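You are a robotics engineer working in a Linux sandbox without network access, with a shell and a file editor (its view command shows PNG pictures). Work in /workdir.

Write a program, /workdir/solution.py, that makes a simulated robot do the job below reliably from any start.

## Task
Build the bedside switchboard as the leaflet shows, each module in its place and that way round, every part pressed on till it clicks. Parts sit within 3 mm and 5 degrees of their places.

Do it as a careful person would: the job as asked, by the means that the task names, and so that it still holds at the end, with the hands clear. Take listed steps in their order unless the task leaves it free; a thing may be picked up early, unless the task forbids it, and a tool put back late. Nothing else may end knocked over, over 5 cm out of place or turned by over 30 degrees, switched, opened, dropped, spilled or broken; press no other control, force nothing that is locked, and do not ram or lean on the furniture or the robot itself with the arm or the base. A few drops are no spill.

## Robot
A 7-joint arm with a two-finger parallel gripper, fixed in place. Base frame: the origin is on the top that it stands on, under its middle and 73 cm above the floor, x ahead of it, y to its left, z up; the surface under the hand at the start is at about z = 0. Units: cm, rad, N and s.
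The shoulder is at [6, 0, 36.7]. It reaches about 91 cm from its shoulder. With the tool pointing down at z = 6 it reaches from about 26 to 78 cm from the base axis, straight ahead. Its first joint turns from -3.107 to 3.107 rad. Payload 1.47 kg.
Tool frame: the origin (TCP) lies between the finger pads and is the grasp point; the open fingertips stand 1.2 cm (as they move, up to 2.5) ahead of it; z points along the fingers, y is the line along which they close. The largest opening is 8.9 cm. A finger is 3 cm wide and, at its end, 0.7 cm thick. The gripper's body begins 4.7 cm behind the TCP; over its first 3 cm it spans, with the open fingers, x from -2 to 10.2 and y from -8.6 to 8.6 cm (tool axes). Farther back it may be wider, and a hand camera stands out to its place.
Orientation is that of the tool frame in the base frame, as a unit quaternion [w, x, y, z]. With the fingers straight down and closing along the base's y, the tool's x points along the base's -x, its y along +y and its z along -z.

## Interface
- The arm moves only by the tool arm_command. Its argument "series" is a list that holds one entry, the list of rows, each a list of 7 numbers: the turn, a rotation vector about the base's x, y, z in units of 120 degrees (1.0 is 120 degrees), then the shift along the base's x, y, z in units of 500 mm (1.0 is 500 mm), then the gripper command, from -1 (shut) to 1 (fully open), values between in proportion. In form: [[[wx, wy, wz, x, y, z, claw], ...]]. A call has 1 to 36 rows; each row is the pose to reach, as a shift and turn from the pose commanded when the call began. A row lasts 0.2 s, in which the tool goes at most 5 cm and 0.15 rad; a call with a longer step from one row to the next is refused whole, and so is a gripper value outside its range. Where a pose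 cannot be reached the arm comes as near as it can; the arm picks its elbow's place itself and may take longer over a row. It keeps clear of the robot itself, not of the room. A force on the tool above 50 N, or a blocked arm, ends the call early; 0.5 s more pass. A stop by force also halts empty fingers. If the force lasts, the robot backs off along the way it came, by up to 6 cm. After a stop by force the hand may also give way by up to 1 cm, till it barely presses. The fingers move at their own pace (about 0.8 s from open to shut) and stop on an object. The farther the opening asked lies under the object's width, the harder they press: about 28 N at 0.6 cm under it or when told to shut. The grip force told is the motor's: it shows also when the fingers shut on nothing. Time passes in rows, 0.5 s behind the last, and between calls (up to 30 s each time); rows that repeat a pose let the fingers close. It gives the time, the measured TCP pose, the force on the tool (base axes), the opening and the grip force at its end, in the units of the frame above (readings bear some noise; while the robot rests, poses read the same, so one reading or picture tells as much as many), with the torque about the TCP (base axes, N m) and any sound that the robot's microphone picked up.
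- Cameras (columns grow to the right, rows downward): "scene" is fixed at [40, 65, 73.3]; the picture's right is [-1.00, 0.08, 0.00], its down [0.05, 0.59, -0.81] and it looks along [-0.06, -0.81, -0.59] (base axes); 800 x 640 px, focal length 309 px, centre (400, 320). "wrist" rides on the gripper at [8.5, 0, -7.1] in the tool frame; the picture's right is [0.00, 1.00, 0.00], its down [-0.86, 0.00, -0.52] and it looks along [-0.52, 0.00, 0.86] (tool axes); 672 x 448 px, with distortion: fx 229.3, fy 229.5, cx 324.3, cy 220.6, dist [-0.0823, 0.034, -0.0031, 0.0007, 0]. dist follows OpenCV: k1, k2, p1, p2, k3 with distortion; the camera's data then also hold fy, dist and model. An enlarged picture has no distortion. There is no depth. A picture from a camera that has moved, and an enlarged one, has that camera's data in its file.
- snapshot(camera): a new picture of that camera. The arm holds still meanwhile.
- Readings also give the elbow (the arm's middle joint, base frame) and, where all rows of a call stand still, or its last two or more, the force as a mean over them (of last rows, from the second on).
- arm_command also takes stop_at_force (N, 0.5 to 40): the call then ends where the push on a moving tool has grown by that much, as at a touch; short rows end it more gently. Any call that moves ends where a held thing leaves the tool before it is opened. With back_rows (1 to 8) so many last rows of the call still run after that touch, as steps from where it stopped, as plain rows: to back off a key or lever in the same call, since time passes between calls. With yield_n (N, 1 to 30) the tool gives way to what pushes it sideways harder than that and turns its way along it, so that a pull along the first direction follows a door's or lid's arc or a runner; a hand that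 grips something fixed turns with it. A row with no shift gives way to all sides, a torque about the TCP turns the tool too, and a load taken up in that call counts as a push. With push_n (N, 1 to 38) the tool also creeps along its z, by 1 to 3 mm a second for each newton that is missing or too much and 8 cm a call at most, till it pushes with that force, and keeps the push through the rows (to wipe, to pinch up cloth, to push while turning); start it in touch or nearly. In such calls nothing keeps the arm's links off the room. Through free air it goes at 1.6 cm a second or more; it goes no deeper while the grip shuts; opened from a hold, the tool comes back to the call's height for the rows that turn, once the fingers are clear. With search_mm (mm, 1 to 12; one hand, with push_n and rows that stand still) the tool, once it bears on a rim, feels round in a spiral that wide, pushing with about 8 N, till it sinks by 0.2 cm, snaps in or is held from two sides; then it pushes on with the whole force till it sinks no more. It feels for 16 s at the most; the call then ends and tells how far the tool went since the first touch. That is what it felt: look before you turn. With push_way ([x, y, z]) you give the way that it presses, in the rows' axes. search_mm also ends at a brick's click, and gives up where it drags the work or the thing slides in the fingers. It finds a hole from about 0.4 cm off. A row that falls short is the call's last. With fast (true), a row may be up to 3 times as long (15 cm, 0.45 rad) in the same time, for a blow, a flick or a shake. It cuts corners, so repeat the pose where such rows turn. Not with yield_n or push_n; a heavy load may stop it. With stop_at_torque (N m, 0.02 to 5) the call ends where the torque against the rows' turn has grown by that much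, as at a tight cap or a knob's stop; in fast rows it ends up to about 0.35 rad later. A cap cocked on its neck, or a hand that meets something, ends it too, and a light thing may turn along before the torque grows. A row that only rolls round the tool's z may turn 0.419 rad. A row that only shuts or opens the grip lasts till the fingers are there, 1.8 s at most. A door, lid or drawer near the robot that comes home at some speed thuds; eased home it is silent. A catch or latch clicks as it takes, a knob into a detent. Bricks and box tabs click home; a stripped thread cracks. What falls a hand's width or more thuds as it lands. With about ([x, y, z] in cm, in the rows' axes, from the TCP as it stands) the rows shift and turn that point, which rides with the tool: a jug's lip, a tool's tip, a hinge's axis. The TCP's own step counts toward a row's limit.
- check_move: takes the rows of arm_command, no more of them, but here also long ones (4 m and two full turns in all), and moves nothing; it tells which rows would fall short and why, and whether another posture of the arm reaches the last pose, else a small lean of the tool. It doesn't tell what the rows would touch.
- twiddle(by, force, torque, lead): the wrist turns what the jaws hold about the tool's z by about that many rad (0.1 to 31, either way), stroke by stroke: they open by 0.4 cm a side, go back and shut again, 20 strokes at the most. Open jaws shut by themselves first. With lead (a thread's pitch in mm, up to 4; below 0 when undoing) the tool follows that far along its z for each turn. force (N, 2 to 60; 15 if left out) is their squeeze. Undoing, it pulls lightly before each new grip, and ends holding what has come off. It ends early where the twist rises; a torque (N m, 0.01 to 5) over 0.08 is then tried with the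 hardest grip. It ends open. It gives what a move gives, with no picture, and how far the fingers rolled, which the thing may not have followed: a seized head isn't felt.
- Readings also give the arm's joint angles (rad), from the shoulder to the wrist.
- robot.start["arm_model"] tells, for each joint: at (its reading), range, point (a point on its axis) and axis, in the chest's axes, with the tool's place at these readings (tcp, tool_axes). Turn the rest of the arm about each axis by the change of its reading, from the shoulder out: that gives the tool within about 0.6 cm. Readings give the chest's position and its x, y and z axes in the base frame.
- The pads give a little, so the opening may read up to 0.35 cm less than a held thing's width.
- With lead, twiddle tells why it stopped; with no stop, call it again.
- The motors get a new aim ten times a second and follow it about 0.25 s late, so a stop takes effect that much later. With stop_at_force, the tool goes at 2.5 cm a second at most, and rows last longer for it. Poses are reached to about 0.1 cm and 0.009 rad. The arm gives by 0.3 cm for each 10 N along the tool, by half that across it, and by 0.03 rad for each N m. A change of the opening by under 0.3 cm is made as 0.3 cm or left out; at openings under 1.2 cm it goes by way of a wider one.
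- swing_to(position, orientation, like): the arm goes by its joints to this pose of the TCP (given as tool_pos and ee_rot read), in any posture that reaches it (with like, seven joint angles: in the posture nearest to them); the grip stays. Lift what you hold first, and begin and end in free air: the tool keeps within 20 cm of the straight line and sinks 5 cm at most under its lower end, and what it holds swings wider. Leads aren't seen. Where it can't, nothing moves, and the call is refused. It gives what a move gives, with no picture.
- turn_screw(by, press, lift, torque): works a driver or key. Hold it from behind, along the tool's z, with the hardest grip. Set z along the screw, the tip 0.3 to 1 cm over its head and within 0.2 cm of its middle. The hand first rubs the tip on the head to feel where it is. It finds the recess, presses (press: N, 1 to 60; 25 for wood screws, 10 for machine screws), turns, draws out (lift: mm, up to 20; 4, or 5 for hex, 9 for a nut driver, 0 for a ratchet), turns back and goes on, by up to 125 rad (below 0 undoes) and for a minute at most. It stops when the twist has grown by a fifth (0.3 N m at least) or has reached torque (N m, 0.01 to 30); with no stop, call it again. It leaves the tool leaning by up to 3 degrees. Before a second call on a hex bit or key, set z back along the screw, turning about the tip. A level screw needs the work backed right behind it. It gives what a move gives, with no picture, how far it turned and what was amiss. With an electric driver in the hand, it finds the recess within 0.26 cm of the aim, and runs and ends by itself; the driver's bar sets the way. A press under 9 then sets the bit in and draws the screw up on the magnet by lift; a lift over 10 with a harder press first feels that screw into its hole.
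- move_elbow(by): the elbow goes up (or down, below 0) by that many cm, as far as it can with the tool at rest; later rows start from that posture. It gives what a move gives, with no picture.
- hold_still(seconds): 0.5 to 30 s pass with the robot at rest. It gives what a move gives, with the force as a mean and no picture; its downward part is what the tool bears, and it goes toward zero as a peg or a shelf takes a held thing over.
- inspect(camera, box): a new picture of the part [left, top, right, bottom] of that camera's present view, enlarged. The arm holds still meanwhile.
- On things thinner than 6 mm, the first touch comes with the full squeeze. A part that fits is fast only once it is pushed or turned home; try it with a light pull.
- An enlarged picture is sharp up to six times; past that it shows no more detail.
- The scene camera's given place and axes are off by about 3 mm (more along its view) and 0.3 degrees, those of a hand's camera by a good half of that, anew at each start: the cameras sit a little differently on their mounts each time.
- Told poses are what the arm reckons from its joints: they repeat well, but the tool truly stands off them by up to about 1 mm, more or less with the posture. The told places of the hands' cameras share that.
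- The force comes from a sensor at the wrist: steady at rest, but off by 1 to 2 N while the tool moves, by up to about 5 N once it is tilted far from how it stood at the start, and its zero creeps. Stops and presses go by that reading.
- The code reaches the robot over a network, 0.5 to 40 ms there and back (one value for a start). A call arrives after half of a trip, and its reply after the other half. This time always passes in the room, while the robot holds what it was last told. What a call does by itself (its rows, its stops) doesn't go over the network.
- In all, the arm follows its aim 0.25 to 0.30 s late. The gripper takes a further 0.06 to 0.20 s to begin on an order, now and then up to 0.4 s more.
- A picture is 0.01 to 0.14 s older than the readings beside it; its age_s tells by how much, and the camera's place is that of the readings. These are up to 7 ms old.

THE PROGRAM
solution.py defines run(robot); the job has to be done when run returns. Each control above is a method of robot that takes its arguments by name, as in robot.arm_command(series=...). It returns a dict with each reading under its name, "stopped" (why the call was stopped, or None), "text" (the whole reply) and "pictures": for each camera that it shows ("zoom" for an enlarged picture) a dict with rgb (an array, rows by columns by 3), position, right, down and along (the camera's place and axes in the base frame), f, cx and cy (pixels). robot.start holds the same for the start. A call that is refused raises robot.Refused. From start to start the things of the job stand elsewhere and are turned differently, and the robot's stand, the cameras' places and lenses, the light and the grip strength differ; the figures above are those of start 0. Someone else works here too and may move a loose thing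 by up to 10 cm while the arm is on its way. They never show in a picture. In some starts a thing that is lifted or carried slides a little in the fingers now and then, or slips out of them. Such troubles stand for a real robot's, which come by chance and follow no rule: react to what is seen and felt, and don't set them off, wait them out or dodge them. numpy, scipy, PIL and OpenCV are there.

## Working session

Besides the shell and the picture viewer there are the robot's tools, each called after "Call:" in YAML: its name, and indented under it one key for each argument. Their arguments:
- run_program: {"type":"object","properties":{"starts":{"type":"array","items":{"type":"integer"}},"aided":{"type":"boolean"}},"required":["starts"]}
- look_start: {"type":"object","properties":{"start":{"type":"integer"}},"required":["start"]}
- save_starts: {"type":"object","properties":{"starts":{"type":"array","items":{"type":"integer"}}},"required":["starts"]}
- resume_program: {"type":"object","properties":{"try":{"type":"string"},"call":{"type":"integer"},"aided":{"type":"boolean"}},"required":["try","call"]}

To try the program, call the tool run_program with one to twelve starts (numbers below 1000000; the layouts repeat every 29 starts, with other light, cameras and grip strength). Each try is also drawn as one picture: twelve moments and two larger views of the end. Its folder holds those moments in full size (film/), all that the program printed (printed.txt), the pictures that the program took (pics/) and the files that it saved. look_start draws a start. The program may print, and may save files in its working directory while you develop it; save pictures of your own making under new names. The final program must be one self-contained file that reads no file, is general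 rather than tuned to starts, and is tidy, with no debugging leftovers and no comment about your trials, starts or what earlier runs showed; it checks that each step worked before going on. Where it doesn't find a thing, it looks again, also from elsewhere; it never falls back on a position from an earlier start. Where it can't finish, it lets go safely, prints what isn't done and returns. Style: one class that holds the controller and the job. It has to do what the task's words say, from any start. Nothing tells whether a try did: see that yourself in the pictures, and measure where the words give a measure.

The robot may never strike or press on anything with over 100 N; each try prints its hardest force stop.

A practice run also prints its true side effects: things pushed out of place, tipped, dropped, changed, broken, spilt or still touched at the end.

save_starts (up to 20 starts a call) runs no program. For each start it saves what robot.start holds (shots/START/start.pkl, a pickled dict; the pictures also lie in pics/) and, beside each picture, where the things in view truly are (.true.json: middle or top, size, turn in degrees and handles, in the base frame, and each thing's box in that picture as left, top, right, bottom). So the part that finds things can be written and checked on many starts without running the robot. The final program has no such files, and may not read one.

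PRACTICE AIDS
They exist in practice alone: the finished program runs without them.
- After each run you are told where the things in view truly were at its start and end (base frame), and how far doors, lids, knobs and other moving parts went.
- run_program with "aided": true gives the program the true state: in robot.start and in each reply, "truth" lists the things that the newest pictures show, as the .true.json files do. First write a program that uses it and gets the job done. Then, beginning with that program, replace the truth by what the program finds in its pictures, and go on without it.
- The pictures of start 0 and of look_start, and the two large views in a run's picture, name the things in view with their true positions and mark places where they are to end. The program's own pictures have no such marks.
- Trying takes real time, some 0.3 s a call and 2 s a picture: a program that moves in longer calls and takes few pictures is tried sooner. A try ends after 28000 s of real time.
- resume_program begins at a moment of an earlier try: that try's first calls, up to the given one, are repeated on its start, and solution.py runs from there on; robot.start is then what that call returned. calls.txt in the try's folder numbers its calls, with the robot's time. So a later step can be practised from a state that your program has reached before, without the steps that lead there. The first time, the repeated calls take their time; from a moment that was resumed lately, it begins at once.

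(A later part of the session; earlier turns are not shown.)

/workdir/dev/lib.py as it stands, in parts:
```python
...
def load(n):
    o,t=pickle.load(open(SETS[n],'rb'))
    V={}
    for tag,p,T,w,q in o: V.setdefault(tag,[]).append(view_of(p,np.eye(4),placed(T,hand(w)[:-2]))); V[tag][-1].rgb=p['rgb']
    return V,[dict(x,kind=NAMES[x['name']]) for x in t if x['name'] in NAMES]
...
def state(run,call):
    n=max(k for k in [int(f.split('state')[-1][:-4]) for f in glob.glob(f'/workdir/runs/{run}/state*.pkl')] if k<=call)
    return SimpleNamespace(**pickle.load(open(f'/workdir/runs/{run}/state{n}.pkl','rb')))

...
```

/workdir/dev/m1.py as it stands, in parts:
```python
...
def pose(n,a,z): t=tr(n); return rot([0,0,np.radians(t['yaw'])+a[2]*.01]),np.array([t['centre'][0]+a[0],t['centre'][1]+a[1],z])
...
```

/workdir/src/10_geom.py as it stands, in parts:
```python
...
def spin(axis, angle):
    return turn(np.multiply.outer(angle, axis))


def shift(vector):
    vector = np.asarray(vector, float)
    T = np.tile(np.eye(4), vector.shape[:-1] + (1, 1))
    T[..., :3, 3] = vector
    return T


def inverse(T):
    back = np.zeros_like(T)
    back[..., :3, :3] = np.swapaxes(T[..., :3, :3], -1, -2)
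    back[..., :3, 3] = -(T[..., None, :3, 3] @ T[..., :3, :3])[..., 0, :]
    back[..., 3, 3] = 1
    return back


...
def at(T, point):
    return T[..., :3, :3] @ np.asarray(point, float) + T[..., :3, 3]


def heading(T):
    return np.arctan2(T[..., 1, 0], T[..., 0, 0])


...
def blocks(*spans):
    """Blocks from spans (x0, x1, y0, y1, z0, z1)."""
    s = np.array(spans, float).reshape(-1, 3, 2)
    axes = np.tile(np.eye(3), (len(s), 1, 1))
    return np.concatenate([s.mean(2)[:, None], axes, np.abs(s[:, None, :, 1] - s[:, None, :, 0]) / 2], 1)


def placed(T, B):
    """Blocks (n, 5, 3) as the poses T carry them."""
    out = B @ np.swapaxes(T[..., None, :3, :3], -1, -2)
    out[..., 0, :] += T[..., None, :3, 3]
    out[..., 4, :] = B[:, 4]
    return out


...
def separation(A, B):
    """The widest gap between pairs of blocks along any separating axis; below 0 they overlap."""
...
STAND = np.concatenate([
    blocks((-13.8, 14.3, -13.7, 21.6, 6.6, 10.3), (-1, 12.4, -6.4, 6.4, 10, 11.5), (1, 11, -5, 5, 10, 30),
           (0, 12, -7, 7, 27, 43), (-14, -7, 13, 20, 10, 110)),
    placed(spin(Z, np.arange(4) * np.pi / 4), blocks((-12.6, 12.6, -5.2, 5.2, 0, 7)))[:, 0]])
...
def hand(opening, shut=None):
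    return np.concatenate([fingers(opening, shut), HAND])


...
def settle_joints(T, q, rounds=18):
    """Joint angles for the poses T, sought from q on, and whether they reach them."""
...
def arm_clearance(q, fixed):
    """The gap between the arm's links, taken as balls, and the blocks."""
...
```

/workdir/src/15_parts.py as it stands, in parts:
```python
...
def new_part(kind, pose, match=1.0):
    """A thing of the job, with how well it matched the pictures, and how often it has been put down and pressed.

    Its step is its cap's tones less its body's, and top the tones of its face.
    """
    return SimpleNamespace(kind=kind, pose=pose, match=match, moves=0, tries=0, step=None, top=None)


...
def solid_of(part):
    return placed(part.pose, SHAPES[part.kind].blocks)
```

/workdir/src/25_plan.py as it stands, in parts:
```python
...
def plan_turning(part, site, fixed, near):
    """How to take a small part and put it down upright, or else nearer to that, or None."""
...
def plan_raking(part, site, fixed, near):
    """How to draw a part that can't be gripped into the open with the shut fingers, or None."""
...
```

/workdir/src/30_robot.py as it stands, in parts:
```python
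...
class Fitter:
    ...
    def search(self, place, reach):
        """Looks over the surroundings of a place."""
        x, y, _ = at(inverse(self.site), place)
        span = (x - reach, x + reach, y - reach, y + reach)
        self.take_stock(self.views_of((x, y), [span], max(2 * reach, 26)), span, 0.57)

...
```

```bash
cd /workdir; cat dev/x_keep.py; cat dev/lib.py; cat dev/log_tail.py dev/drop_tail.py dev/guard.py; python3 - <<'EOF'
import pickle
d=pickle.load(open('runs/020_start9/log.pkl','rb'))
print(len(d))
for e in d[:6]:
    print(e[0], e[1], e[2][0][:3,3], e[3][:400])
EOF
```

```text
import pickle
def run(robot):
    np.set_printoptions(suppress=True,precision=2,linewidth=200)
    f=Fitter(robot); log=[]; rng=np.random.default_rng(1)
    S=shift([40.7,6,0])@spin(Z,np.radians(-45)); f.room=np.concatenate([placed(S,ROOM),placed(S,blocks((-55,55,-30,30,0,8)))])
    for roll in (0,1.2,-1.2,2.4,-2.4):
        T0=shift([27,3,17])@spin(Y,0.5)@DOWN@spin(Z,np.pi+roll)
        q,c=postures(T0[None],f.room,f.joints)
        if not np.isfinite(c[0]): print('no',roll); continue
        try: f.travel(q[0])
        except RuntimeError as e: print(e); continue
        for k in range(36):
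            opening=[0,3.2,6][k//12]
            if k%12==0: f.grip(opening)
            R=spin(Z,rng.uniform(-.7,.7))@spin(Y,rng.uniform(.3,1.0))@DOWN@spin(Z,np.pi+roll+rng.uniform(-.5,.5))
            a=np.array([27,rng.uniform(-6,12),rng.uniform(3.0,7) if k%3 else rng.uniform(7,13)])
            P=shift(a-np.arange(35)[:,None]*0.45*X)@R
            rows=np.hstack([rotation_vector(P@inverse(f.pose))/np.radians(120),(P-f.pose)[:,:3,3]/50,np.full((35,1),2*opening/WIDEST-1)])
            try: t=robot.check_move(series=[rows.tolist()])['text']
            except robot.Refused as e: t='REFUSED '+str(e)
            log.append((f.joints,opening,P,t))
    pickle.dump(log,open('log.pkl','wb'))
    for l in log[:3]: print(l[3][:500])
import glob,pickle,time,sys
for _f in sorted(glob.glob('/workdir/src/[0-9]*.py')): exec(compile(open(_f).read(),_f,'exec'))
np.set_printoptions(suppress=True,precision=2,linewidth=200)
NAMES={'surface case':'case','grid frame':'grid','cover plate':'cover','indicator module':'indicator','white switch module':'switch','dimmer module':'dimmer','fan regulator module':'fan','three-pin module':'socket','red switch module':'red','charger module':'charger','blank module':'blank','small knob':'knob'}
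SETS={int(f.split('start')[1].split('/')[0]):f for f in glob.glob('/workdir/runs/01[24]*/survey.pkl')}
def load(n):
    o,t=pickle.load(open(SETS[n],'rb'))
    V={}
    for tag,p,T,w,q in o: V.setdefault(tag,[]).append(view_of(p,np.eye(4),placed(T,hand(w)[:-2]))); V[tag][-1].rgb=p['rgb']
    return V,[dict(x,kind=NAMES[x['name']]) for x in t if x['name'] in NAMES]
def mont(ims,c,w,name):
    ims=[cv2.resize(i,(w,w*i.shape[0]//i.shape[1]),interpolation=cv2.INTER_AREA) for i in ims]
    for k in range(-len(ims)%c): ims.append(ims[0]*0)
    cv2.imwrite(name,np.vstack([np.hstack(ims[i:i+c]) for i in range(0,len(ims),c)]))
def draw(view,things,im=None):
    im=(255*(view.rgb[:,:,::-1]/255)**.7).astype(np.uint8).copy() if im is None else im
    for kind,T in things:
        p=edges_in_view(SHAPES[kind],T,view,blocks())[0]
        for u in project(view,p)[0]: cv2.circle(im,(int(u[0]*8),int(u[1]*8)),9,(0,255,0),-1,16,3)
    return im

def setup(n):
    V,truth=load(n); M,parts=pickle.load(open('/workdir/dev/big.pkl','rb'))[n]; C=parts[0].pose; site=shift([*C[:2,3],0])@spin(Z,heading(C))
    for vs in V.values():
        for v in vs: v.pose=v.told@M
    white=usual(tones_at(carry(site,lattice([-6,-3,0,3,6],[-3,0,3],[2])),V['survey'],blocks()))
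    known=np.concatenate([STAND,placed(site,np.concatenate([ROOM[-1:],blocks((-10,10,-7.5,7.5,1.7,6.5),(-53,-33,21,36,0,3))]))]+[solid_of(p) for p in parts[1:]])
    return V,truth,site,white,known

import json,os
def pics_of(run):
    calls=[int(l.split()[0]) for l in open(f'/workdir/runs/{run}/log.txt') if l.split()[1:2]==['photo']]
    return dict(zip(calls,sorted(glob.glob(f'/workdir/runs/{run}/pics/*_zoom.png'))))
def pic(run,call):
    f=pics_of(run)[call]; p=json.load(open(f[:-3]+'json')); p['rgb']=cv2.imread(f)[:,:,::-1].copy(); return p
def state(run,call):
    n=max(k for k in [int(f.split('state')[-1][:-4]) for f in glob.glob(f'/workdir/runs/{run}/state*.pkl')] if k<=call)
    return SimpleNamespace(**pickle.load(open(f'/workdir/runs/{run}/state{n}.pkl','rb')))

def views_after(run,call,tag='views_of<search_work',n=4):
    """overview + close views of the first search_work after a call"""
    L=[l.split() for l in open(f'/workdir/runs/{run}/log.txt') if l.split()[1:2]==['photo']]
    L=[(int(l[0]),l[2]) for l in L if int(l[0])>call]; S=state(run,call); V=[]
    for c,t in L[:n+1]:
        if t in(tag,'view_from_above<search_work'):
            p=pic(run,c); T=view_of(p,np.eye(4),blocks()).told@inverse(CAMERA); v=view_of(p,S.mount,placed(T,hand(8.88)[:-2])); v.rgb=p['rgb']; V.append(v)
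        else: break
    return S,V


import pickle, time, traceback
NAMES={'surface case':'case','grid frame':'grid','cover plate':'cover','indicator module':'indicator','white switch module':'switch','dimmer module':'dimmer','fan regulator module':'fan','three-pin module':'socket','red switch module':'red','charger module':'charger','blank module':'blank','small knob':'knob'}
np.set_printoptions(suppress=True, precision=2, linewidth=200)
_log=open('log.txt','w',buffering=1)
def say(*a): print(*a,file=_log)
class Spy:
    def __init__(s,robot): s.r=robot; s.n=0; s.start=robot.start; s.Refused=robot.Refused; s.truth=[]; s.f=None; s.states={}
    def __getattr__(s,name):
        def call(**k):
            s.n+=1
            fr=sys._getframe(1); who=[]
            for _ in range(12):
                if fr is None or fr.f_code.co_name in('work','run'): break
                if fr.f_code.co_name not in who+['glide','swing','<listcomp>','inner']: who.append(fr.f_code.co_name)
                fr=fr.f_back
            try: r=getattr(s.r,name)(**k)
            except s.Refused as e:
                s.n-=1; say('  ',name,'<'.join(who[:3]),'REFUSED',str(e)[:200],s.f.joints,np.array(k.get('like',0)))
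                if name=='swing_to':
                    T=arm(np.array([k['like']]))[0][0]; s.n+=1
                    try: say('   CHECK',s.r.check_move(series=[[[*(rotation_vector(T@inverse(s.f.pose))/np.radians(120)).tolist(),*((T-s.f.pose)[:3,3]/50).tolist(),0.0]]])['text'][:400].replace('\n',' '))
                    except s.Refused as e2: s.n-=1; say('   CHECK refused',str(e2)[:100])
                raise
            if r.get('truth'): s.truth=[t for t in r['truth'] if t['name'] in NAMES and 'size' in t]
            if name=='inspect': say(s.n,'photo','<'.join(who[1:3]),k['box']); return r
            f=s.f; p=np.array(r['tool_pos'])
            if f is not None and f.site is not None: p=at(inverse(f.site),p)
            o={a:b for a,b in k.items() if a not in('series','position','orientation','like','push_way')}
            dq=''
            if name=='swing_to': d=np.abs(np.array(r['joint angles'])-k['like']).max(); dq=f'dq {d:.2f}' if d>.1 else ''
            heard=r['text'].partition('heard:')[2].split('\n')[0]
            say(s.n,f"{r['time']:.1f}",'<'.join(who[:3]),o or '',p,'w',r['gripper_width'],'F',np.array(r['ft_force']),dq,'HEARD'+heard if heard else '',('STOP '+r['stopped'][:110]) if r['stopped'] else '')
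            return r
        return call
def err(spy,kind,T):
    c=[t for t in spy.truth if NAMES[t['name']]==kind]
    if not c: return ''
    s=corners(SHAPES[kind].blocks); m=at(T,(s.min(0)+s.max(0))/2); t=min(c,key=lambda t:np.linalg.norm(t['centre']-m))
    return f"err {m-t['centre']} tilt {np.degrees(np.arccos(np.clip(T[2,2],-1,1))):.0f}/{t['tilt']} yaw {np.degrees(heading(T)):.0f}/{t['yaw']}"
class Dev(Fitter):
    def where(s,p): return f"{p.kind} {at(inverse(s.site),at(p.pose,middle_of(p.kind)))} up {p.pose[2,2]:.2f} m {p.match:.2f}"
    def take_stock(s,views,span,least):
        old=list(s.loose); super().take_stock(views,span,least)
        for p in s.loose:
            if not any(p is o for o in old) or span is WHOLE: say('   stock',s.where(p))
        say('   missing',s.missing())
    def search_work(s):
        super().search_work(); say('   on work',[s.where(p) for p in s.loose if s.over_work(p)])
    def confirm(s,p,v):
        b=p.pose; r=super().confirm(p,v); say('   confirm',s.where(p),'moved',(p.pose-b)[:3,3],r,err(s.robot,p.kind,p.pose)); return r
    def check_hold(s):
        h=s.hold; super().check_hold()
        say('   hold',s.held.kind,(s.hold-h)[:3,3],rotation_vector(s.hold@inverse(h)),err(s.robot,s.held.kind,s.pose@s.hold))
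    def check_work(s):
        b=s.seat; super().check_work(); say('   seat',(s.seat-b)[:3,3],round(heading(s.seat)-heading(b),4),err(s.robot,'case',s.built[0].pose))
    def do_step(s):
        say('== step',len(STEPS_OF_LEAFLET)-len(s.steps),s.steps[0][0],'call',s.robot.n,'cpu',round(time.process_time()))
        pickle.dump({k:v for k,v in s.__dict__.items() if k not in('robot','reply')},open(f'state{s.robot.n}.pkl','wb'))
        try: super().do_step()
        except RuntimeError as e: say('!! ',e); raise
        except Exception: say(traceback.format_exc()); raise
def run(robot):
    spy=Spy(robot); f=spy.f=Dev(spy)
    try: f.work()
    except Exception: say(traceback.format_exc()); print(traceback.format_exc()[-600:])
    print('sim',round(f.reply['time']),'calls',spy.n)


class Dropper(Dev):
    def __init__(s,robot):
        super().__init__(robot)
        s.rng=np.random.default_rng(int(robot.start['pictures']['scene']['rgb'].sum())+SEED)
        first=[s.steps[i] for i in PICKED]
        s.steps=first+[x for i,x in enumerate(s.steps) if i not in PICKED]; s.left=dict(DROPS); s.rest=len(s.steps)-len(first); s.last=None
    def hover(s,T,near):
        key=(s.held.kind,len(s.steps)) if s.held else None
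        if key and key!=s.last: s.last=key; s.todo=s.left.get(key[0],0)
        if key and s.todo>0:
            s.todo-=1
            goal=settle_joints(T[None],near[None])[0][0]
            stops=route(s.joints,goal,s.carried(),s.obstacles())
            qs=np.concatenate([sweep(a,b) for a,b in zip([s.joints]+list(stops),stops)])
            d=np.linalg.norm((arm(qs)[0]-T)[:,:2,3],axis=1); want=s.rng.uniform(0,20 if key[0] in PLATES else 10)
            i=int(np.argmax(d<want)) if (d<want).any() else len(qs)-1
            s.travel(qs[i]); say('DROP',key[0],at(inverse(s.site),at(s.pose@s.hold,middle_of(key[0]))))
            s.glide(s.pose,opening=s.width+1.5)
        super().hover(T,near)
    def do_step(s):
        if len(s.steps)<=s.rest: s.steps=[]; return
        super().do_step()
    def account_for_parts(s):
        lost=s.lost_at is not None
        super().account_for_parts()
        if lost:
            for p in s.loose:
                if not hasattr(p,'told'): say('   FOUND',s.where(p),err(s.robot,p.kind,p.pose))
        for p in s.loose: p.told=1
def run(robot):
    spy=Spy(robot); f=spy.f=Dropper(spy)
    try: f.work()
    except Exception: say(traceback.format_exc()); print(traceback.format_exc()[-600:])
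    print('sim',round(f.reply['time']),'calls',spy.n)
SEED=1; PICKED=[0,5,6,7,2,12,13,14]; DROPS=dict(grid=2,dimmer=1,fan=1,socket=1,switch=1,cover=2,knob=1)

import faulthandler,sys
faulthandler.dump_traceback_later(GUARD, exit=True, file=sys.__stderr__)
180
[ 0.112 -0.147 -0.016  2.7    0.051  1.087  0.061] 0 [27.         11.07569005  8.87098871] would fall short: row 25, 26, 27, 28, 29, 30, 31, 32, 33, 34, 35 (row 25: the arm would meet the robot's body; short by 0.6 cm and 0.0 rad; no clear posture reaches the last pose from here)
[ 0.112 -0.147 -0.016  2.7    0.051  1.087  0.061] 0 [27.          3.89268638  3.11023645] would fall short: row 32, 33, 34, 35 (row 32: the arm would meet the robot's body; short by 0.5 cm and 0.0 rad; no clear posture reaches the last pose from here)
[ 0.112 -0.147 -0.016  2.7    0.051  1.087  0.061] 0 [27.          8.19171666  4.21277932] would fall short: row 30, 31, 32, 33, 34, 35 (row 30: the arm would meet the robot's body; short by 0.6 cm and 0.0 rad; no clear posture reaches the last pose from here)
[ 0.112 -0.147 -0.016  2.7    0.051  1.087  0.061] 0 [27.         -2.33780567  8.57388004] would fall short: row 26, 27, 28, 29, 30, 31, 32, 33, 34, 35 (row 26: the arm would meet the robot's body; short by 0.5 cm and 0.0 rad; no clear posture reaches the last pose from here)
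[ 0.112 -0.147 -0.016  2.7    0.051  1.087  0.061] 0 [27.         11.6532696   6.84662877] would fall short: row 27, 28, 29, 30, 31, 32, 33, 34, 35 (row 27: the arm would meet the robot's body; short by 0.4 cm and 0.0 rad; no clear posture reaches the last pose from here)
[ 0.112 -0.147 -0.016  2.7    0.051  1.087  0.061] 0 [27.         -3.10826384  6.87970165] would fall short: row 27, 28, 29, 30, 31, 32, 33, 34, 35 (row 27: the arm would meet the robot's body; short by 0.7 cm and 0.0 rad; no clear posture reaches the last pose from here)
```

```bash
cd /workdir/dev; cat > t_keep.py <<'EOF'
from lib import *
import re,collections
d=pickle.load(open('/workdir/runs/020_start9/log.pkl','rb'))
R=[]
cnt=collections.Counter()
for q,o,P,t in d:
    m=re.search(r'\(row (\d+): ([^;]*); short by ([\d.]+) cm and ([\d.]+) rad',t)
    if not m: cnt[t[:50]]+=1; continue
    cnt[m[2]]+=1
    if 'body' in m[2]: R.append((q,o,P,int(m[1])-1,float(m[3]),float(m[4])))
print(cnt)
if __name__=='__main__':
  for q,o,P,i,s,r in R[:70]:
    T=P[i]; H=hand(o); A=placed(T,H)
    G=np.array([[separation(a[None],b[None])[0] for b in STAND] for a in A])
    k=np.unravel_index(G.argmin(),G.shape)
    print(o,i,s,r,T[:3,3],'z',T[:3,2],'y',T[:3,1],'gap %.2f'%G.min(),k[0]%5 if k[0]<10 else k[0],k[1])
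EOF
python3 t_keep.py
```

```text
Counter({"the arm would meet the robot's body": 179, 'joint 4 at its end (1 is at the shoulder)': 1})
0 24 0.6 0.0 [16.2  11.08  8.87] z [-0.82 -0.01 -0.57] y [ 0.21 -0.93 -0.29] gap -1.07 0 0
0 31 0.5 0.0 [13.05  3.89  3.11] z [-0.77  0.08 -0.64] y [-0.05 -1.   -0.07] gap -2.09 0 5
0 29 0.6 0.0 [13.95  8.19  4.21] z [-0.59 -0.22 -0.78] y [ 0.47 -0.88 -0.11] gap -1.53 4 0
0 25 0.5 0.0 [15.75 -2.34  8.57] z [-0.38  0.02 -0.92] y [ 0.02 -1.   -0.04] gap -0.91 0 0
0 26 0.4 0.0 [15.3  11.65  6.85] z [-0.45 -0.16 -0.88] y [ 0.36 -0.93 -0.01] gap -0.88 0 0
0 26 0.7 0.0 [15.3  -3.11  6.88] z [-0.6  -0.19 -0.78] y [ 0.47 -0.87 -0.14] gap -1.05 0 0
0 25 0.5 0.0 [15.75  7.98 10.68] z [-0.37 -0.01 -0.93] y [-0.09 -0.99  0.05] gap -0.93 0 0
0 23 0.5 0.0 [16.65  2.27  3.25] z [-0.27 -0.18 -0.95] y [ 0.53 -0.85  0.01] gap -1.12 10 0
0 26 0.4 0.0 [15.3  -1.32  6.36] z [-0.77 -0.15 -0.62] y [ 0.14 -0.99  0.07] gap -0.72 0 0
0 25 0.3 0.0 [15.75 -3.34 11.92] z [-0.61 -0.01 -0.79] y [-0.19 -0.97  0.15] gap -0.29 0 0
0 31 0.7 0.0 [13.05  8.44  3.77] z [-0.73 -0.19 -0.66] y [ 0.44 -0.87 -0.23] gap -1.58 4 0
0 27 0.3 0.0 [14.85  9.78  4.89] z [-0.65  0.43 -0.62] y [-0.7  -0.66  0.28] gap -1.47 4 0
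3.2 24 0.7 0.0 [16.2   6.96 12.01] z [-0.29  0.09 -0.95] y [-0.44 -0.9   0.04] gap -0.45 0 0
3.2 25 0.7 0.0 [15.75  8.49  6.85] z [-0.42  0.13 -0.9 ] y [-0.42 -0.91  0.06] gap -1.11 0 0
3.2 25 0.5 0.0 [15.75  1.61  5.36] z [-0.53  0.28 -0.8 ] y [-0.71 -0.67  0.23] gap -1.31 3 0
3.2 24 0.3 0.0 [16.2   8.88 12.31] z [-0.55  0.43 -0.72] y [-0.79 -0.54  0.28] gap -0.27 0 0
3.2 27 0.6 0.0 [14.85 -2.19  6.33] z [-0.44 -0.1  -0.89] y [-0.02 -0.99  0.12] gap -1.06 0 0
3.2 28 0.4 0.0 [14.4   0.75  4.27] z [-0.63  0.44 -0.64] y [-0.37 -0.89 -0.25] gap -1.64 0 5
3.2 24 0.7 0.0 [16.2  -5.9   8.57] z [-0.4  -0.11 -0.91] y [ 0.35 -0.93 -0.04] gap -1.18 0 0
3.2 26 0.5 0.0 [15.3   5.38  6.24] z [-0.55 -0.12 -0.82] y [-0.09 -0.97  0.2 ] gap -0.89 0 0
3.2 24 0.5 0.0 [16.2  11.93  8.46] z [-0.61  0.14 -0.78] y [ 0.02 -0.98 -0.19] gap -0.85 0 0
3.2 27 0.4 0.0 [14.85  7.74  5.79] z [-0.32  0.11 -0.94] y [-0.11 -0.99 -0.08] gap -0.91 0 0
3.2 27 0.7 0.0 [14.85  5.97  4.82] z [-0.46  0.27 -0.85] y [-0.44 -0.9  -0.04] gap -1.45 4 0
6 24 0.4 0.0 [16.2   0.57  9.69] z [-0.77 -0.09 -0.63] y [-0.02 -0.98  0.17] gap -0.76 0 0
6 24 0.6 0.0 [16.2  -0.89  4.26] z [-0.36  0.07 -0.93] y [ 0.09 -0.99 -0.11] gap 0.65 0 0
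6 21 0.3 0.0 [17.55  7.94  6.16] z [-0.62  0.17 -0.76] y [-0.57 -0.77  0.29] gap -0.71 0 0
6 24 0.3 0.0 [16.2   6.41 10.  ] z [-0.61 -0.23 -0.75] y [ 0.04 -0.96  0.27] gap -0.74 0 0
6 27 0.6 0.0 [14.85 -3.61  5.02] z [-0.5   0.33 -0.8 ] y [-0.35 -0.92 -0.17] gap -1.18 2 0
6 28 0.3 0.0 [14.4   3.46  3.6 ] z [-0.45 -0.19 -0.87] y [ 0.16 -0.98  0.13] gap -0.76 10 0
6 21 0.7 0.0 [17.55  9.25  7.75] z [-0.44 -0.33 -0.84] y [ 0.73 -0.68 -0.11] gap -1.17 0 0
6 24 0.6 0.0 [16.2  -1.83  6.36] z [-0.4  -0.13 -0.91] y [ 0.41 -0.91 -0.04] gap -1.02 0 0
6 27 0.6 0.0 [14.85  6.49  5.09] z [-0.82  0.13 -0.56] y [-0.22 -0.97  0.1 ] gap -1.10 0 5
6 23 0.7 0.0 [16.65 -2.38 12.93] z [-0.53  0.14 -0.84] y [-0.58 -0.78  0.23] gap 0.91 0 0
6 28 0.6 0.0 [14.4   0.86  4.53] z [-0.49 -0.19 -0.85] y [ 0.24 -0.97  0.07] gap -1.39 0 5
6 27 0.5 0.0 [14.85 11.49  4.14] z [-0.31 -0.   -0.95] y [ 0.01 -1.   -0.  ] gap -0.35 10 0
0 26 0.6 0.0 [15.3  10.29  7.1 ] z [-0.54 -0.2  -0.82] y [-0.4  -0.8   0.45] gap -1.08 0 0
0 29 0.6 0.0 [13.95  9.28  5.42] z [-0.81  0.23 -0.54] y [-0.58 -0.43  0.69] gap -0.91 1 0
0 30 0.5 0.0 [13.5   7.69  3.11] z [-0.61 -0.28 -0.74] y [-0.38 -0.71  0.59] gap -1.40 4 0
0 26 0.7 0.0 [15.3  -3.7   8.34] z [-0.53  0.04 -0.85] y [-0.81 -0.32  0.49] gap -1.23 0 0
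0 27 0.6 0.0 [14.85  4.89  6.45] z [-0.54 -0.05 -0.84] y [-0.83 -0.15  0.54] gap -1.02 1 0
0 30 0.7 0.0 [13.5   8.09  4.01] z [-0.63 -0.21 -0.75] y [-0.42 -0.72  0.55] gap -1.34 2 0
0 25 0.7 0.0 [15.75  7.93 10.18] z [-0.69  0.46 -0.56] y [-0.62  0.03  0.78] gap -1.24 0 0
0 25 0.5 0.0 [15.75  6.14  5.28] z [-0.31 -0.05 -0.95] y [-0.63 -0.74  0.25] gap -0.73 3 0
0 29 0.7 0.0 [13.95  3.19  3.58] z [-0.73  0.38 -0.57] y [-0.68 -0.39  0.62] gap -1.72 4 0
0 25 0.6 0.0 [15.75 -5.17  8.05] z [-0.45 -0.14 -0.88] y [-0.42 -0.84  0.35] gap -1.03 0 0
0 27 0.7 0.0 [14.85 11.23  6.82] z [-0.57  0.26 -0.78] y [-0.82 -0.07  0.57] gap -1.20 1 0
0 28 0.6 0.0 [14.4  10.9   3.09] z [-0.64 -0.28 -0.72] y [-0.65 -0.31  0.7 ] gap -1.42 4 0
3.2 21 0.4 0.0 [17.55  4.79  8.56] z [-0.45  0.27 -0.85] y [-0.88 -0.29  0.37] gap -0.25 1 0
3.2 24 0.5 0.0 [16.2   7.34  5.6 ] z [-0.46  0.16 -0.88] y [-0.82 -0.46  0.34] gap -1.10 3 0
3.2 21 0.4 0.0 [17.55  6.33  3.63] z [-0.31 -0.05 -0.95] y [-0.78 -0.55  0.29] gap -1.37 4 0
3.2 23 0.7 0.0 [16.65 -2.1   9.49] z [-0.3   0.05 -0.95] y [-0.77 -0.59  0.22] gap -1.03 0 0
3.2 22 0.3 0.0 [17.1  -5.61  6.3 ] z [-0.79  0.04 -0.61] y [-0.54 -0.5   0.68] gap -0.82 0 0
3.2 18 0.7 0.0 [18.9   7.56  4.35] z [-0.29  0.21 -0.93] y [-0.71  0.61  0.36] gap 0.22 4 0
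3.2 23 0.7 0.0 [16.65  9.74  9.51] z [-0.47  0.27 -0.84] y [-0.88 -0.08  0.47] gap -1.10 1 0
3.2 28 0.7 0.0 [14.4  -3.9   3.45] z [-0.68  0.45 -0.58] y [-0.61  0.11  0.79] gap -1.90 0 5
3.2 20 0.5 0.0 [18.    5.09  3.13] z [-0.36  0.02 -0.93] y [-0.92 -0.19  0.35] gap -1.57 4 0
3.2 26 0.4 0.0 [15.3   6.07 11.16] z [-0.68 -0.31 -0.66] y [-0.62 -0.23  0.75] gap -0.80 0 1
3.2 21 0.3 0.0 [17.55 11.36  5.58] z [-0.28  0.14 -0.95] y [-0.91 -0.34  0.22] gap -1.07 3 0
3.2 25 0.6 0.0 [15.75 -4.82  3.66] z [-0.42 -0.3  -0.86] y [-0.62 -0.59  0.51] gap -1.36 3 0
6 21 0.6 0.0 [17.55  2.98  9.55] z [-0.6   0.19 -0.77] y [-0.8  -0.07  0.6 ] gap -0.88 0 0
6 25 0.5 0.0 [15.75  9.07  3.22] z [-0.82 -0.09 -0.56] y [-0.47 -0.45  0.76] gap -0.76 1 0
6 22 0.7 0.0 [17.1 -1.5  4.6] z [-0.63  0.1  -0.77] y [-0.78 -0.13  0.62] gap -1.09 1 0
6 22 0.5 0.0 [17.1  -4.82  7.31] z [-0.55 -0.4  -0.73] y [-0.4  -0.64  0.66] gap -0.97 0 0
6 22 0.7 0.0 [17.1  -5.95  4.46] z [-0.36  0.15 -0.92] y [-0.8   0.46  0.38] gap -1.21 2 0
6 23 0.6 0.0 [16.65 -4.77  3.32] z [-0.55  0.39 -0.73] y [-0.83 -0.31  0.46] gap -1.52 4 0
6 21 0.7 0.0 [17.55 -1.19  8.7 ] z [-0.61  0.2  -0.76] y [-0.74  0.18  0.65] gap -1.20 0 0
6 24 0.7 0.0 [16.2   8.51  6.33] z [-0.66 -0.32 -0.68] y [-0.15 -0.83  0.54] gap -1.18 0 0
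6 21 0.4 0.0 [17.55 -1.62  4.98] z [-0.61  0.29 -0.74] y [-0.79 -0.31  0.53] gap -0.96 1 0
6 20 0.5 0.0 [18.   -2.16 11.67] z [-0.59 -0.02 -0.8 ] y [-0.75 -0.35  0.56] gap 1.24 0 0
6 23 0.5 0.0 [16.65 -0.53  3.7 ] z [-0.77  0.25 -0.59] y [-0.63 -0.16  0.76] gap -0.80 1 0
```

```bash
cd /workdir/dev; cat > t_keep2.py <<'EOF'
from t_keep import *
rows=[]
for q,o,P,i,s,r in R:
    T=P[i]; H=hand(o); A=placed(T,H)
    G=np.array([[separation(a[None],b[None])[0] for b in STAND] for a in A])
    k=np.unravel_index(G.argmin(),G.shape)
    qq=q[None].copy()
    for TT in P[:i+1:4].tolist()+[T]: qq,ok=settle_joints(np.array(TT)[None],qq)
    rows.append((G.min(),o,s,T,k,qq[0],ok[0],arm_clearance(qq,blocks((500,501,0,1,0,1)))[0]))
rows.sort(key=lambda r:-r[0])
for g,o,s,T,k,qq,ok,ac in rows[:32]: print('gap %.2f'%g,o,s,T[:3,3],'z',T[:3,2],k[0]%5 if k[0]<10 else k[0],k[1],qq,ok,'arm %.1f'%ac)
EOF
python3 t_keep2.py; grep -n "rake\|pick" ../runs/019_start9/log.txt | sed -n 1,400p | tail -30 | cut -c1-220
```

```text
Counter({"the arm would meet the robot's body": 179, 'joint 4 at its end (1 is at the shoulder)': 1})
gap 2.21 3.2 0.4 [18.9  -2.74  4.15] z [-0.46 -0.31 -0.83] 13 2 [ 0.19  0.28 -0.11  2.91 -0.5   0.53 -2.87] True arm 7.1
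gap 2.02 3.2 0.4 [19.8   4.97  6.35] z [-0.38  0.2  -0.9 ] 13 2 [0.08 0.06 0.07 3.02 0.56 0.49 2.27] True arm 4.7
gap 1.56 0 0.6 [20.25  9.01  5.07] z [-0.28  0.19 -0.94] 13 1 [0.38 0.13 0.1  3.   1.04 0.34 2.03] True arm 3.2
gap 1.48 0 0.6 [18.45  2.94  3.83] z [-0.54  0.31 -0.79] 13 1 [-0.15  0.34  0.06  2.85  0.44  0.61  2.44] True arm 8.6
gap 1.24 6 0.5 [18.   -2.16 11.67] z [-0.59 -0.02 -0.8 ] 0 0 [-0.13 -0.08  0.06  2.92 -0.07  0.94  1.2 ] True arm 6.4
gap 1.20 0 0.4 [16.2   8.17  4.44] z [-0.67  0.26 -0.69] 0 0 [0.07 0.4  0.08 2.79 0.52 0.75 2.38] True arm 8.8
gap 1.19 3.2 0.4 [18.45  5.7   4.47] z [-0.46  0.24 -0.86] 13 0 [0.07 0.23 0.08 2.95 0.64 0.5  1.97] True arm 6.1
gap 1.10 6 0.6 [20.7   0.01  8.91] z [-0.26  0.2  -0.95] 13 2 [-0.67 -0.21  0.65  3.09  0.59  0.58  2.81] True arm 1.8
gap 1.07 6 0.4 [18.    1.45 11.12] z [-0.66  0.06 -0.75] 0 0 [ 0.11  0.03 -0.1   2.85  0.08  0.98 -1.17] True arm 8.7
gap 0.92 6 0.5 [17.55 -3.08 11.93] z [-0.75 -0.14 -0.64] 0 0 [-0.07  0.15  0.06  2.75 -0.17  1.12  2.79] True arm 11.6
gap 0.91 6 0.7 [16.65 -2.38 12.93] z [-0.53  0.14 -0.84] 0 0 [-0.21 -0.26 -0.03  3.    0.01  0.97  0.46] True arm 3.1
gap 0.89 3.2 0.5 [17.55 11.11  8.36] z [-0.3   0.11 -0.95] 0 0 [ 0.55 -0.15  0.08  3.12  0.7   0.45  3.  ] True arm -1.1
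gap 0.83 6 0.7 [16.65  1.78 12.32] z [-0.66 -0.04 -0.75] 0 0 [ 0.04 -0.05  0.07  2.89  0.04  1.03  2.55] True arm 7.2
gap 0.65 6 0.6 [16.2  -0.89  4.26] z [-0.36  0.07 -0.93] 0 0 [ 0.16  0.15 -0.14  3.13  0.38  0.26 -0.48] True arm 0.6
gap 0.43 0 0.5 [16.2   3.07 12.58] z [-0.79  0.07 -0.61] 0 0 [-0.01  0.13  0.06  2.76  0.12  1.15  2.33] True arm 11.2
gap 0.43 6 0.7 [17.55 -0.24 11.16] z [-0.5   0.09 -0.86] 0 0 [-0.   -0.2  -0.1   3.02  0.03  0.84 -0.92] True arm 3.2
gap 0.22 3.2 0.7 [18.9   7.56  4.35] z [-0.29  0.21 -0.93] 4 0 [0.33 0.17 0.12 3.02 1.14 0.33 1.57] True arm 2.7
gap 0.20 0 0.6 [16.65 -2.75  6.29] z [-0.42 -0.34 -0.84] 3 0 [ 0.04  0.1   0.06  3.03 -0.58  0.58  2.4 ] True arm 4.1
gap 0.14 0 0.3 [15.75 -3.36 12.84] z [-0.74  0.38 -0.56] 0 0 [-0.34  0.2  -0.08  2.7   0.06  1.22 -1.99] True arm 11.1
gap 0.11 6 0.6 [17.55  5.66  4.06] z [-0.35 -0.19 -0.92] 13 2 [ 0.49  0.19 -0.03  3.03 -0.02  0.33 -2.71] True arm 2.0
gap 0.05 0 0.3 [16.65  1.91  5.53] z [-0.39 -0.09 -0.92] 3 0 [ 0.28  0.06 -0.08  3.11 -0.02  0.39 -1.27] True arm 1.5
gap -0.02 3.2 0.3 [16.2   6.77 11.34] z [-0.79 -0.24 -0.56] 0 0 [ 0.49  0.29 -0.07  2.64  0.12  1.19 -0.93] True arm 12.2
gap -0.06 3.2 0.5 [17.55  8.38 12.35] z [-0.37  0.07 -0.93] 13 2 [ 0.32 -0.41  0.08  3.11  0.33  0.79  2.72] True arm -0.5
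gap -0.23 3.2 0.7 [15.75 11.49 12.03] z [-0.33 -0.08 -0.94] 0 0 [ 0.71 -0.37 -0.01  3.09  0.22  0.74 -1.79] True arm -1.3
gap -0.25 3.2 0.4 [17.55  4.79  8.56] z [-0.45  0.27 -0.85] 1 0 [-0.02 -0.05  0.06  3.04  0.47  0.69  0.92] True arm 3.8
gap -0.27 3.2 0.3 [16.2   8.88 12.31] z [-0.55  0.43 -0.72] 0 0 [ 0.04 -0.1  -0.02  2.98  0.56  0.98  0.62] True arm 4.9
gap -0.29 0 0.4 [14.85  0.36  5.17] z [-0.69  0.12 -0.72] 3 0 [ 0.05  0.33 -0.1   2.86  0.16  0.73 -1.55] True arm 8.2
gap -0.29 0 0.3 [15.75 -3.34 11.92] z [-0.61 -0.01 -0.79] 0 0 [-0.12 -0.13 -0.03  2.97 -0.12  0.96  0.2 ] True arm 4.8
gap -0.29 0 0.5 [16.2  -2.84  7.43] z [-0.51 -0.1  -0.85] 1 0 [-0.13  0.02  0.05  3.04 -0.24  0.63  2.08] True arm 4.2
gap -0.31 6 0.4 [19.35 -0.4   5.13] z [-0.29 -0.12 -0.95] 3 0 [ 0.08  0.08 -0.11  3.11 -0.46  0.27 -1.5 ] True arm 1.8
gap -0.35 6 0.5 [14.85 11.49  4.14] z [-0.31 -0.   -0.95] 10 0 [ 0.86  0.18  0.08  3.03  1.09  0.27 -0.18] True arm 0.6
gap -0.38 0 0.3 [15.75  6.44 12.  ] z [-0.37  0.04 -0.93] 0 0 [-0.32 -0.66  0.94  3.13  0.84  1.05 -0.88] True arm -2.7
1838:1317 1916.0 rake<rearrange<<genexpr> {'stop_at_force': 6} [-18.31 -14.67   6.02] w 0.0 F [-0.7 -1.1  0.4]   
1839:1318 1920.6 rake<rearrange<<genexpr> {'stop_at_force': 8} [-11.85 -17.32   6.08] w 0.0 F [-1.1 -1.2  0. ]   
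1840:1319 1921.9 withdraw<rake<rearrange  [ -7.62 -17.39   8.94] w 0.0 F [-1.1 -1.5  0.1]   
1912:1370 1984.7 grip<rake<rearrange  [42.62 -4.93 27.77] w 0.0 F [-1.1 -0.6  0.3]   
1913:1371 1988.3 <genexpr><travel<rake  [ 3.74 -3.57 21.61] w 0.0 F [-0.6 -1.1  0.1]   
1914:1372 1989.8 <genexpr><travel<rake  [-10.4  -15.34  10.35] w 0.0 F [-1.1 -0.9  0.1]   
1915:1373 1990.8 <genexpr><travel<rake  [-16.34 -15.32   6.59] w 0.0 F [-0.9 -1.2  0. ]   
1916:1374 1991.5 rake<rearrange<<genexpr> {'stop_at_force': 6} [-16.57 -15.31   6.39] w 0.0 F [-0.5 -0.7  0. ]   
1917:1375 1994.5 rake<rearrange<<genexpr> {'stop_at_force': 8} [-13.49 -15.34   3.94] w 0.0 F [-0.5 -1.3  0. ]   
1918:1376 1995.9 withdraw<rake<rearrange  [ -9.29 -15.34   6.79] w 0.0 F [-0.6 -1.4 -0.4]   
1989:1426 2060.9 grip<rake<rearrange  [36.91  2.95 29.85] w 0.0 F [-0.5 -0.5 -0.2]   
1990:1427 2063.3 <genexpr><travel<rake  [-11.08  -9.2   19.76] w 0.0 F [-0.8 -1.4  0. ]   
1991:1428 2064.5 <genexpr><travel<rake  [-14.14 -14.68   8.72] w 0.0 F [-0.8 -1.1  0.2]   
1992:1429 2067.1 rake<rearrange<<genexpr> {'stop_at_force': 6} [-18.43 -14.62   6.1 ] w 0.0 F [-0.1 -0.7  0. ]   
1993:1430 2071.9 rake<rearrange<<genexpr> {'stop_at_force': 8} [-11.86 -17.3    6.04] w 0.0 F [-0.5 -1.  -0.4]   
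1994:1431 2073.3 withdraw<rake<rearrange  [ -7.6  -17.29   8.85] w 0.0 F [-1.  -0.4 -0.2]   
2065:1481 2131.7 grip<rake<rearrange  [39.35 -0.62 29.4 ] w 0.0 F [-0.4 -0.8  0.1]   
2066:1482 2133.7 <genexpr><travel<rake  [13.99 -3.96 24.48] w 0.0 F [-0.9 -0.5  0. ]   
2067:1483 2135.3 <genexpr><travel<rake  [ -8.3  -14.69  12.55] w 0.0 F [-1.  -1.  -0.1]   
2068:1484 2136.3 <genexpr><travel<rake  [-14.12 -14.66   8.74] w 0.0 F [-0.7 -0.7 -0.3]   
2069:1485 2138.9 rake<rearrange<<genexpr> {'stop_at_force': 6} [-18.45 -14.65   6.08] w 0.0 F [-1.  -0.8 -0.5]   
2070:1486 2143.7 rake<rearrange<<genexpr> {'stop_at_force': 8} [-11.84 -17.25   6.06] w 0.0 F [-0.7 -0.6 -0.1]   
2071:1487 2145.1 withdraw<rake<rearrange  [ -7.62 -17.32   8.83] w 0.0 F [-1.  -0.9 -0.4]   
2147:1540 2209.2 grip<rake<rearrange  [39.94 -4.05 28.74] w 0.0 F [-0.2 -0.6 -0.1]   
2148:1541 2213.2 <genexpr><travel<rake  [ 0.97 -5.88 17.9 ] w 0.0 F [-0.3 -1.   0. ]   
2149:1542 2214.9 <genexpr><travel<rake  [-10.39 -15.38  10.39] w 0.0 F [-0.6 -0.6 -0.1]   
2150:1543 2215.9 <genexpr><travel<rake  [-16.24 -15.33   6.64] w 0.0 F [-0.8 -1.1 -0.2]   
2151:1544 2216.7 rake<rearrange<<genexpr> {'stop_at_force': 6} [-16.61 -15.33   6.4 ] w 0.0 F [-0.9 -0.5 -0.3]   
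2152:1545 2219.7 rake<rearrange<<genexpr> {'stop_at_force': 8} [-13.54 -15.34   3.92] w 0.0 F [-0.6 -0.5 -0.5]   
2153:1546 2221.0 withdraw<rake<rearrange  [ -9.27 -15.33   6.71] w 0.0 F [-0.9 -0.8 -0.5]   
```

```bash
cd /workdir/dev; cat > t.py <<'EOF'
from lib import *
S=state('019_start9',1317)
k=[p for p in S.loose if p.kind=='knob']
for p in k: print(p.pose[:3,3],p.pose[:3,2],at(inverse(S.site),p.pose[:3,3]))
print(S.site[:3,3],heading(S.site))
p=min(k,key=lambda p:np.linalg.norm(p.pose[:3,3]))
fixed=np.concatenate([S.room]+[solid_of(o) for o in S.loose+S.built if o is not p])
t=time.time(); print(plan_turning(p,S.site,fixed,S.joints),time.time()-t)
t=time.time(); r=plan_raking(p,S.site,fixed,S.joints); print(time.time()-t)
T=r.begin; print(T[:3,3],at(inverse(S.site),T[:3,3]),'z',T[:3,2],'x',T[:3,0],r.start,r.way)
for back in (0,1,2,3,4,5):
    A=placed(T@shift(-back*Z),hand(0)); G=np.array([[separation(a[None],b[None])[0] for b in STAND] for a in A]); 
    qq=settle_joints((T@shift(-back*Z))[None],r.start[None])[0]
    print(back,G.min(1),G.argmin(1),qq)
EOF
python3 t.py; grep -n "rake" ../runs/019_start9/calls.txt | head -3; sed -n '1316,1319p' ../runs/019_start9/calls.txt | cut -c1-600
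```

```text
[40.63  5.97  0.  ] -0.7851726822090099
1316 1913.4 s swing_to
1317 1916.0 s arm_command
1318 1920.6 s arm_command
1319 1921.9 s arm_commandTraceback (most recent call last):
  File "/workdir/dev/t.py", line 6, in <module>
    p=min(k,key=lambda p:np.linalg.norm(p.pose[:3,3]))
ValueError: min() iterable argument is empty
```

```bash
cd /workdir/dev; ls ../runs/019_start9/*.pkl | tr '\n' ' '; grep -n "knob" ../runs/019_start9/log.txt | tail -32 | cut -c1-200
```

```text
../runs/019_start9/state118.pkl ../runs/019_start9/state1487.pkl ../runs/019_start9/state180.pkl ../runs/019_start9/state226.pkl ../runs/019_start9/state246.pkl ../runs/019_start9/state283.pkl ../runs/019_start9/state295.pkl ../runs/019_start9/state332.pkl ../runs/019_start9/state344.pkl ../runs/019_start9/state368.pkl ../runs/019_start9/state380.pkl ../runs/019_start9/state406.pkl ../runs/019_start9/state419.pkl ../runs/019_start9/state435.pkl ../runs/019_start9/state44.pkl ../runs/019_start9/state461.pkl ../runs/019_start9/state476.pkl ../runs/019_start9/state56.pkl ../runs/019_start9/state983.pkl 1778:   stock knob [-19.05 -15.28   0.9 ] up -0.00 m 0.80
1779:   missing ['knob']
1824:   confirm knob [-19.02 -15.23   0.9 ] up 0.00 m 0.70 moved [ 0.07 -0.01  0.  ] True err [0.11 0.05 0.  ] tilt 90/87 yaw 47/145.0
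1832:   stock knob [-19.02 -15.23   0.9 ] up -0.00 m 0.70
1833:   missing ['knob']
1834:   FOUND knob [-19.02 -15.23   0.9 ] up -0.00 m 0.70 err [0.11 0.05 0.  ] tilt 90/87 yaw -135/145.0
1854:   stock knob [-19.15 -15.28   0.9 ] up 0.00 m 0.70
1855:   missing ['knob']
1901:   confirm knob [-19.07 -15.34   0.9 ] up 0.00 m 0.69 moved [-0.   -0.08  0.  ] True err [-0.01  0.    0.  ] tilt 90/87 yaw 47/145.0
1909:   stock knob [-19.07 -15.34   0.9 ] up 0.00 m 0.69
1910:   missing ['knob']
1911:   FOUND knob [-19.07 -15.34   0.9 ] up 0.00 m 0.69 err [-0.01  0.    0.  ] tilt 90/87 yaw 48/145.0
1932:   stock knob [-19.06 -15.24   0.9 ] up -0.00 m 0.74
1933:   missing ['knob']
1978:   confirm knob [-19.04 -15.21   0.9 ] up 0.00 m 0.63 moved [0.03 0.01 0.  ] True err [0.11 0.08 0.  ] tilt 90/87 yaw -134/145.0
1986:   stock knob [-19.04 -15.21   0.9 ] up 0.00 m 0.63
1987:   missing ['knob']
1988:   FOUND knob [-19.04 -15.21   0.9 ] up 0.00 m 0.63 err [0.11 0.08 0.  ] tilt 90/87 yaw -134/145.0
2008:   stock knob [-19.08 -15.25   0.9 ] up -0.00 m 0.71
2009:   missing ['knob']
2054:   confirm knob [-19.04 -15.21   0.9 ] up 0.00 m 0.68 moved [0.03 0.03 0.  ] True err [0.11 0.07 0.  ] tilt 90/87 yaw 46/145.0
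2062:   stock knob [-19.04 -15.21   0.9 ] up 0.00 m 0.68
2063:   missing ['knob']
2064:   FOUND knob [-19.04 -15.21   0.9 ] up 0.00 m 0.68 err [0.11 0.07 0.  ] tilt 90/87 yaw 48/145.0
2072:!!  the knob won't come to hand
2073:== step 6 knob call 1487 cpu 409
2088:   stock knob [-19.1  -15.29   0.9 ] up -0.00 m 0.73
2089:   missing ['knob']
2136:   confirm knob [-19.05 -15.32   0.9 ] up 0.00 m 0.62 moved [ 0.   -0.05  0.  ] True err [ 0.03 -0.    0.  ] tilt 90/87 yaw 47/145.0
2144:   stock knob [-19.05 -15.32   0.9 ] up -0.00 m 0.62
2145:   missing ['knob']
2146:   FOUND knob [-19.05 -15.32   0.9 ] up -0.00 m 0.62 err [ 0.03 -0.    0.  ] tilt 90/87 yaw -132/145.0
```

```bash
cd /workdir/dev; cat > t.py <<'EOF'
from lib import *
S=state('019_start9',1317)
for yaw in (145,-35):
  p=new_part('knob',shift(at(S.site,[-19.05,-15.3,0.93]))@spin(Z,np.radians(yaw))@spin(Y,np.pi/2)@shift(-0.75*Z))
  fixed=np.concatenate([S.room]+[solid_of(o) for o in S.loose+S.built if o is not p])
  t=time.time(); print(plan_turning(p,S.site,fixed,S.joints),time.time()-t)
  t=time.time(); r=plan_raking(p,S.site,fixed,S.joints); print(time.time()-t)
  T=r.begin; print(T[:3,3],at(inverse(S.site),T[:3,3]),'z',T[:3,2],'x',T[:3,0],r.start,r.way)
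  for back in (0,1,2,3,4,5):
    A=placed(T@shift(-back*Z),hand(0)); G=np.array([[separation(a[None],b[None])[0] for b in STAND] for a in A]); 
    qq=settle_joints((T@shift(-back*Z))[None],r.start[None])[0]
    print(back,G.min(1),G.argmin(1),qq)
EOF
python3 t.py
```

```text
None 2.8081777095794678
0.2648286819458008
[15.5   9.46  3.93] [-20.24 -15.3    3.93] z [-0.6   0.6  -0.54] x [-0.77 -0.23  0.6 ] [-0.19  0.45 -0.02  2.7   0.59  0.99  2.34] [ 4.95 -4.95  0.  ]
0 [1.13 1.51 1.2  2.05 2.8  1.33 1.92 1.34 2.05 2.63 0.88 1.98 7.83 0.36 1.16] [0 0 0 0 0 0 0 0 0 0 0 0 0 2 2] [[-0.07  0.56 -0.    2.74  0.8   0.88  2.22]]
1 [1.13 1.51 1.56 2.58 3.39 1.33 1.92 1.56 2.41 2.99 1.24 2.57 8.34 0.96 1.76] [0 0 0 0 0 0 0 0 0 0 0 0 0 2 2] [[-0.09  0.54 -0.01  2.74  0.75  0.9   2.24]]
2 [1.13 1.51 2.1  3.18 3.99 1.33 1.92 1.92 2.77 3.35 1.6  3.17 8.94 1.55 2.35] [0 0 0 0 0 0 0 0 0 0 0 0 0 2 2] [[-0.12  0.52 -0.01  2.73  0.7   0.92  2.27]]
3 [1.13 1.78 2.69 3.77 4.58 1.33 1.92 2.29 3.13 3.71 2.18 3.76 9.53 2.15 2.95] [0 0 0 0 0 0 0 0 0 0 0 0 0 2 2] [[-0.14  0.49 -0.02  2.72  0.66  0.95  2.3 ]]
4 [ 1.22  2.14  3.29  4.37  5.18  1.33  2.14  2.85  3.54  4.07  2.77  4.36 10.13  2.74  3.54] [0 0 0 0 0 0 0 0 0 0 0 0 0 2 2] [[-0.17  0.47 -0.02  2.71  0.62  0.97  2.32]]
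5 [ 1.58  2.59  3.88  4.96  5.77  1.58  2.5   3.45  4.14  4.43  3.37  4.95 10.72  3.34  4.14] [0 0 0 0 0 0 0 0 0 0 0 0 0 2 2] [[-0.19  0.45 -0.02  2.7   0.59  0.99  2.34]]
None 2.614941358566284
0.24382781982421875
[15.5   9.46  3.93] [-20.24 -15.3    3.93] z [-0.6   0.6  -0.54] x [-0.77 -0.23  0.6 ] [-0.19  0.45 -0.02  2.7   0.59  0.99  2.34] [ 4.95 -4.95  0.  ]
0 [1.13 1.51 1.2  2.05 2.8  1.33 1.92 1.34 2.05 2.63 0.88 1.98 7.83 0.36 1.16] [0 0 0 0 0 0 0 0 0 0 0 0 0 2 2] [[-0.07  0.56 -0.    2.74  0.8   0.88  2.22]]
1 [1.13 1.51 1.56 2.58 3.39 1.33 1.92 1.56 2.41 2.99 1.24 2.57 8.34 0.96 1.76] [0 0 0 0 0 0 0 0 0 0 0 0 0 2 2] [[-0.09  0.54 -0.01  2.74  0.75  0.9   2.24]]
2 [1.13 1.51 2.1  3.18 3.99 1.33 1.92 1.92 2.77 3.35 1.6  3.17 8.94 1.55 2.35] [0 0 0 0 0 0 0 0 0 0 0 0 0 2 2] [[-0.12  0.52 -0.01  2.73  0.7   0.92  2.27]]
3 [1.13 1.78 2.69 3.77 4.58 1.33 1.92 2.29 3.13 3.71 2.18 3.76 9.53 2.15 2.95] [0 0 0 0 0 0 0 0 0 0 0 0 0 2 2] [[-0.14  0.49 -0.02  2.72  0.66  0.95  2.3 ]]
4 [ 1.22  2.14  3.29  4.37  5.18  1.33  2.14  2.85  3.54  4.07  2.77  4.36 10.13  2.74  3.54] [0 0 0 0 0 0 0 0 0 0 0 0 0 2 2] [[-0.17  0.47 -0.02  2.71  0.62  0.97  2.32]]
5 [ 1.58  2.59  3.88  4.96  5.77  1.58  2.5   3.45  4.14  4.43  3.37  4.95 10.72  3.34  4.14] [0 0 0 0 0 0 0 0 0 0 0 0 0 2 2] [[-0.19  0.45 -0.02  2.7   0.59  0.99  2.34]]
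```

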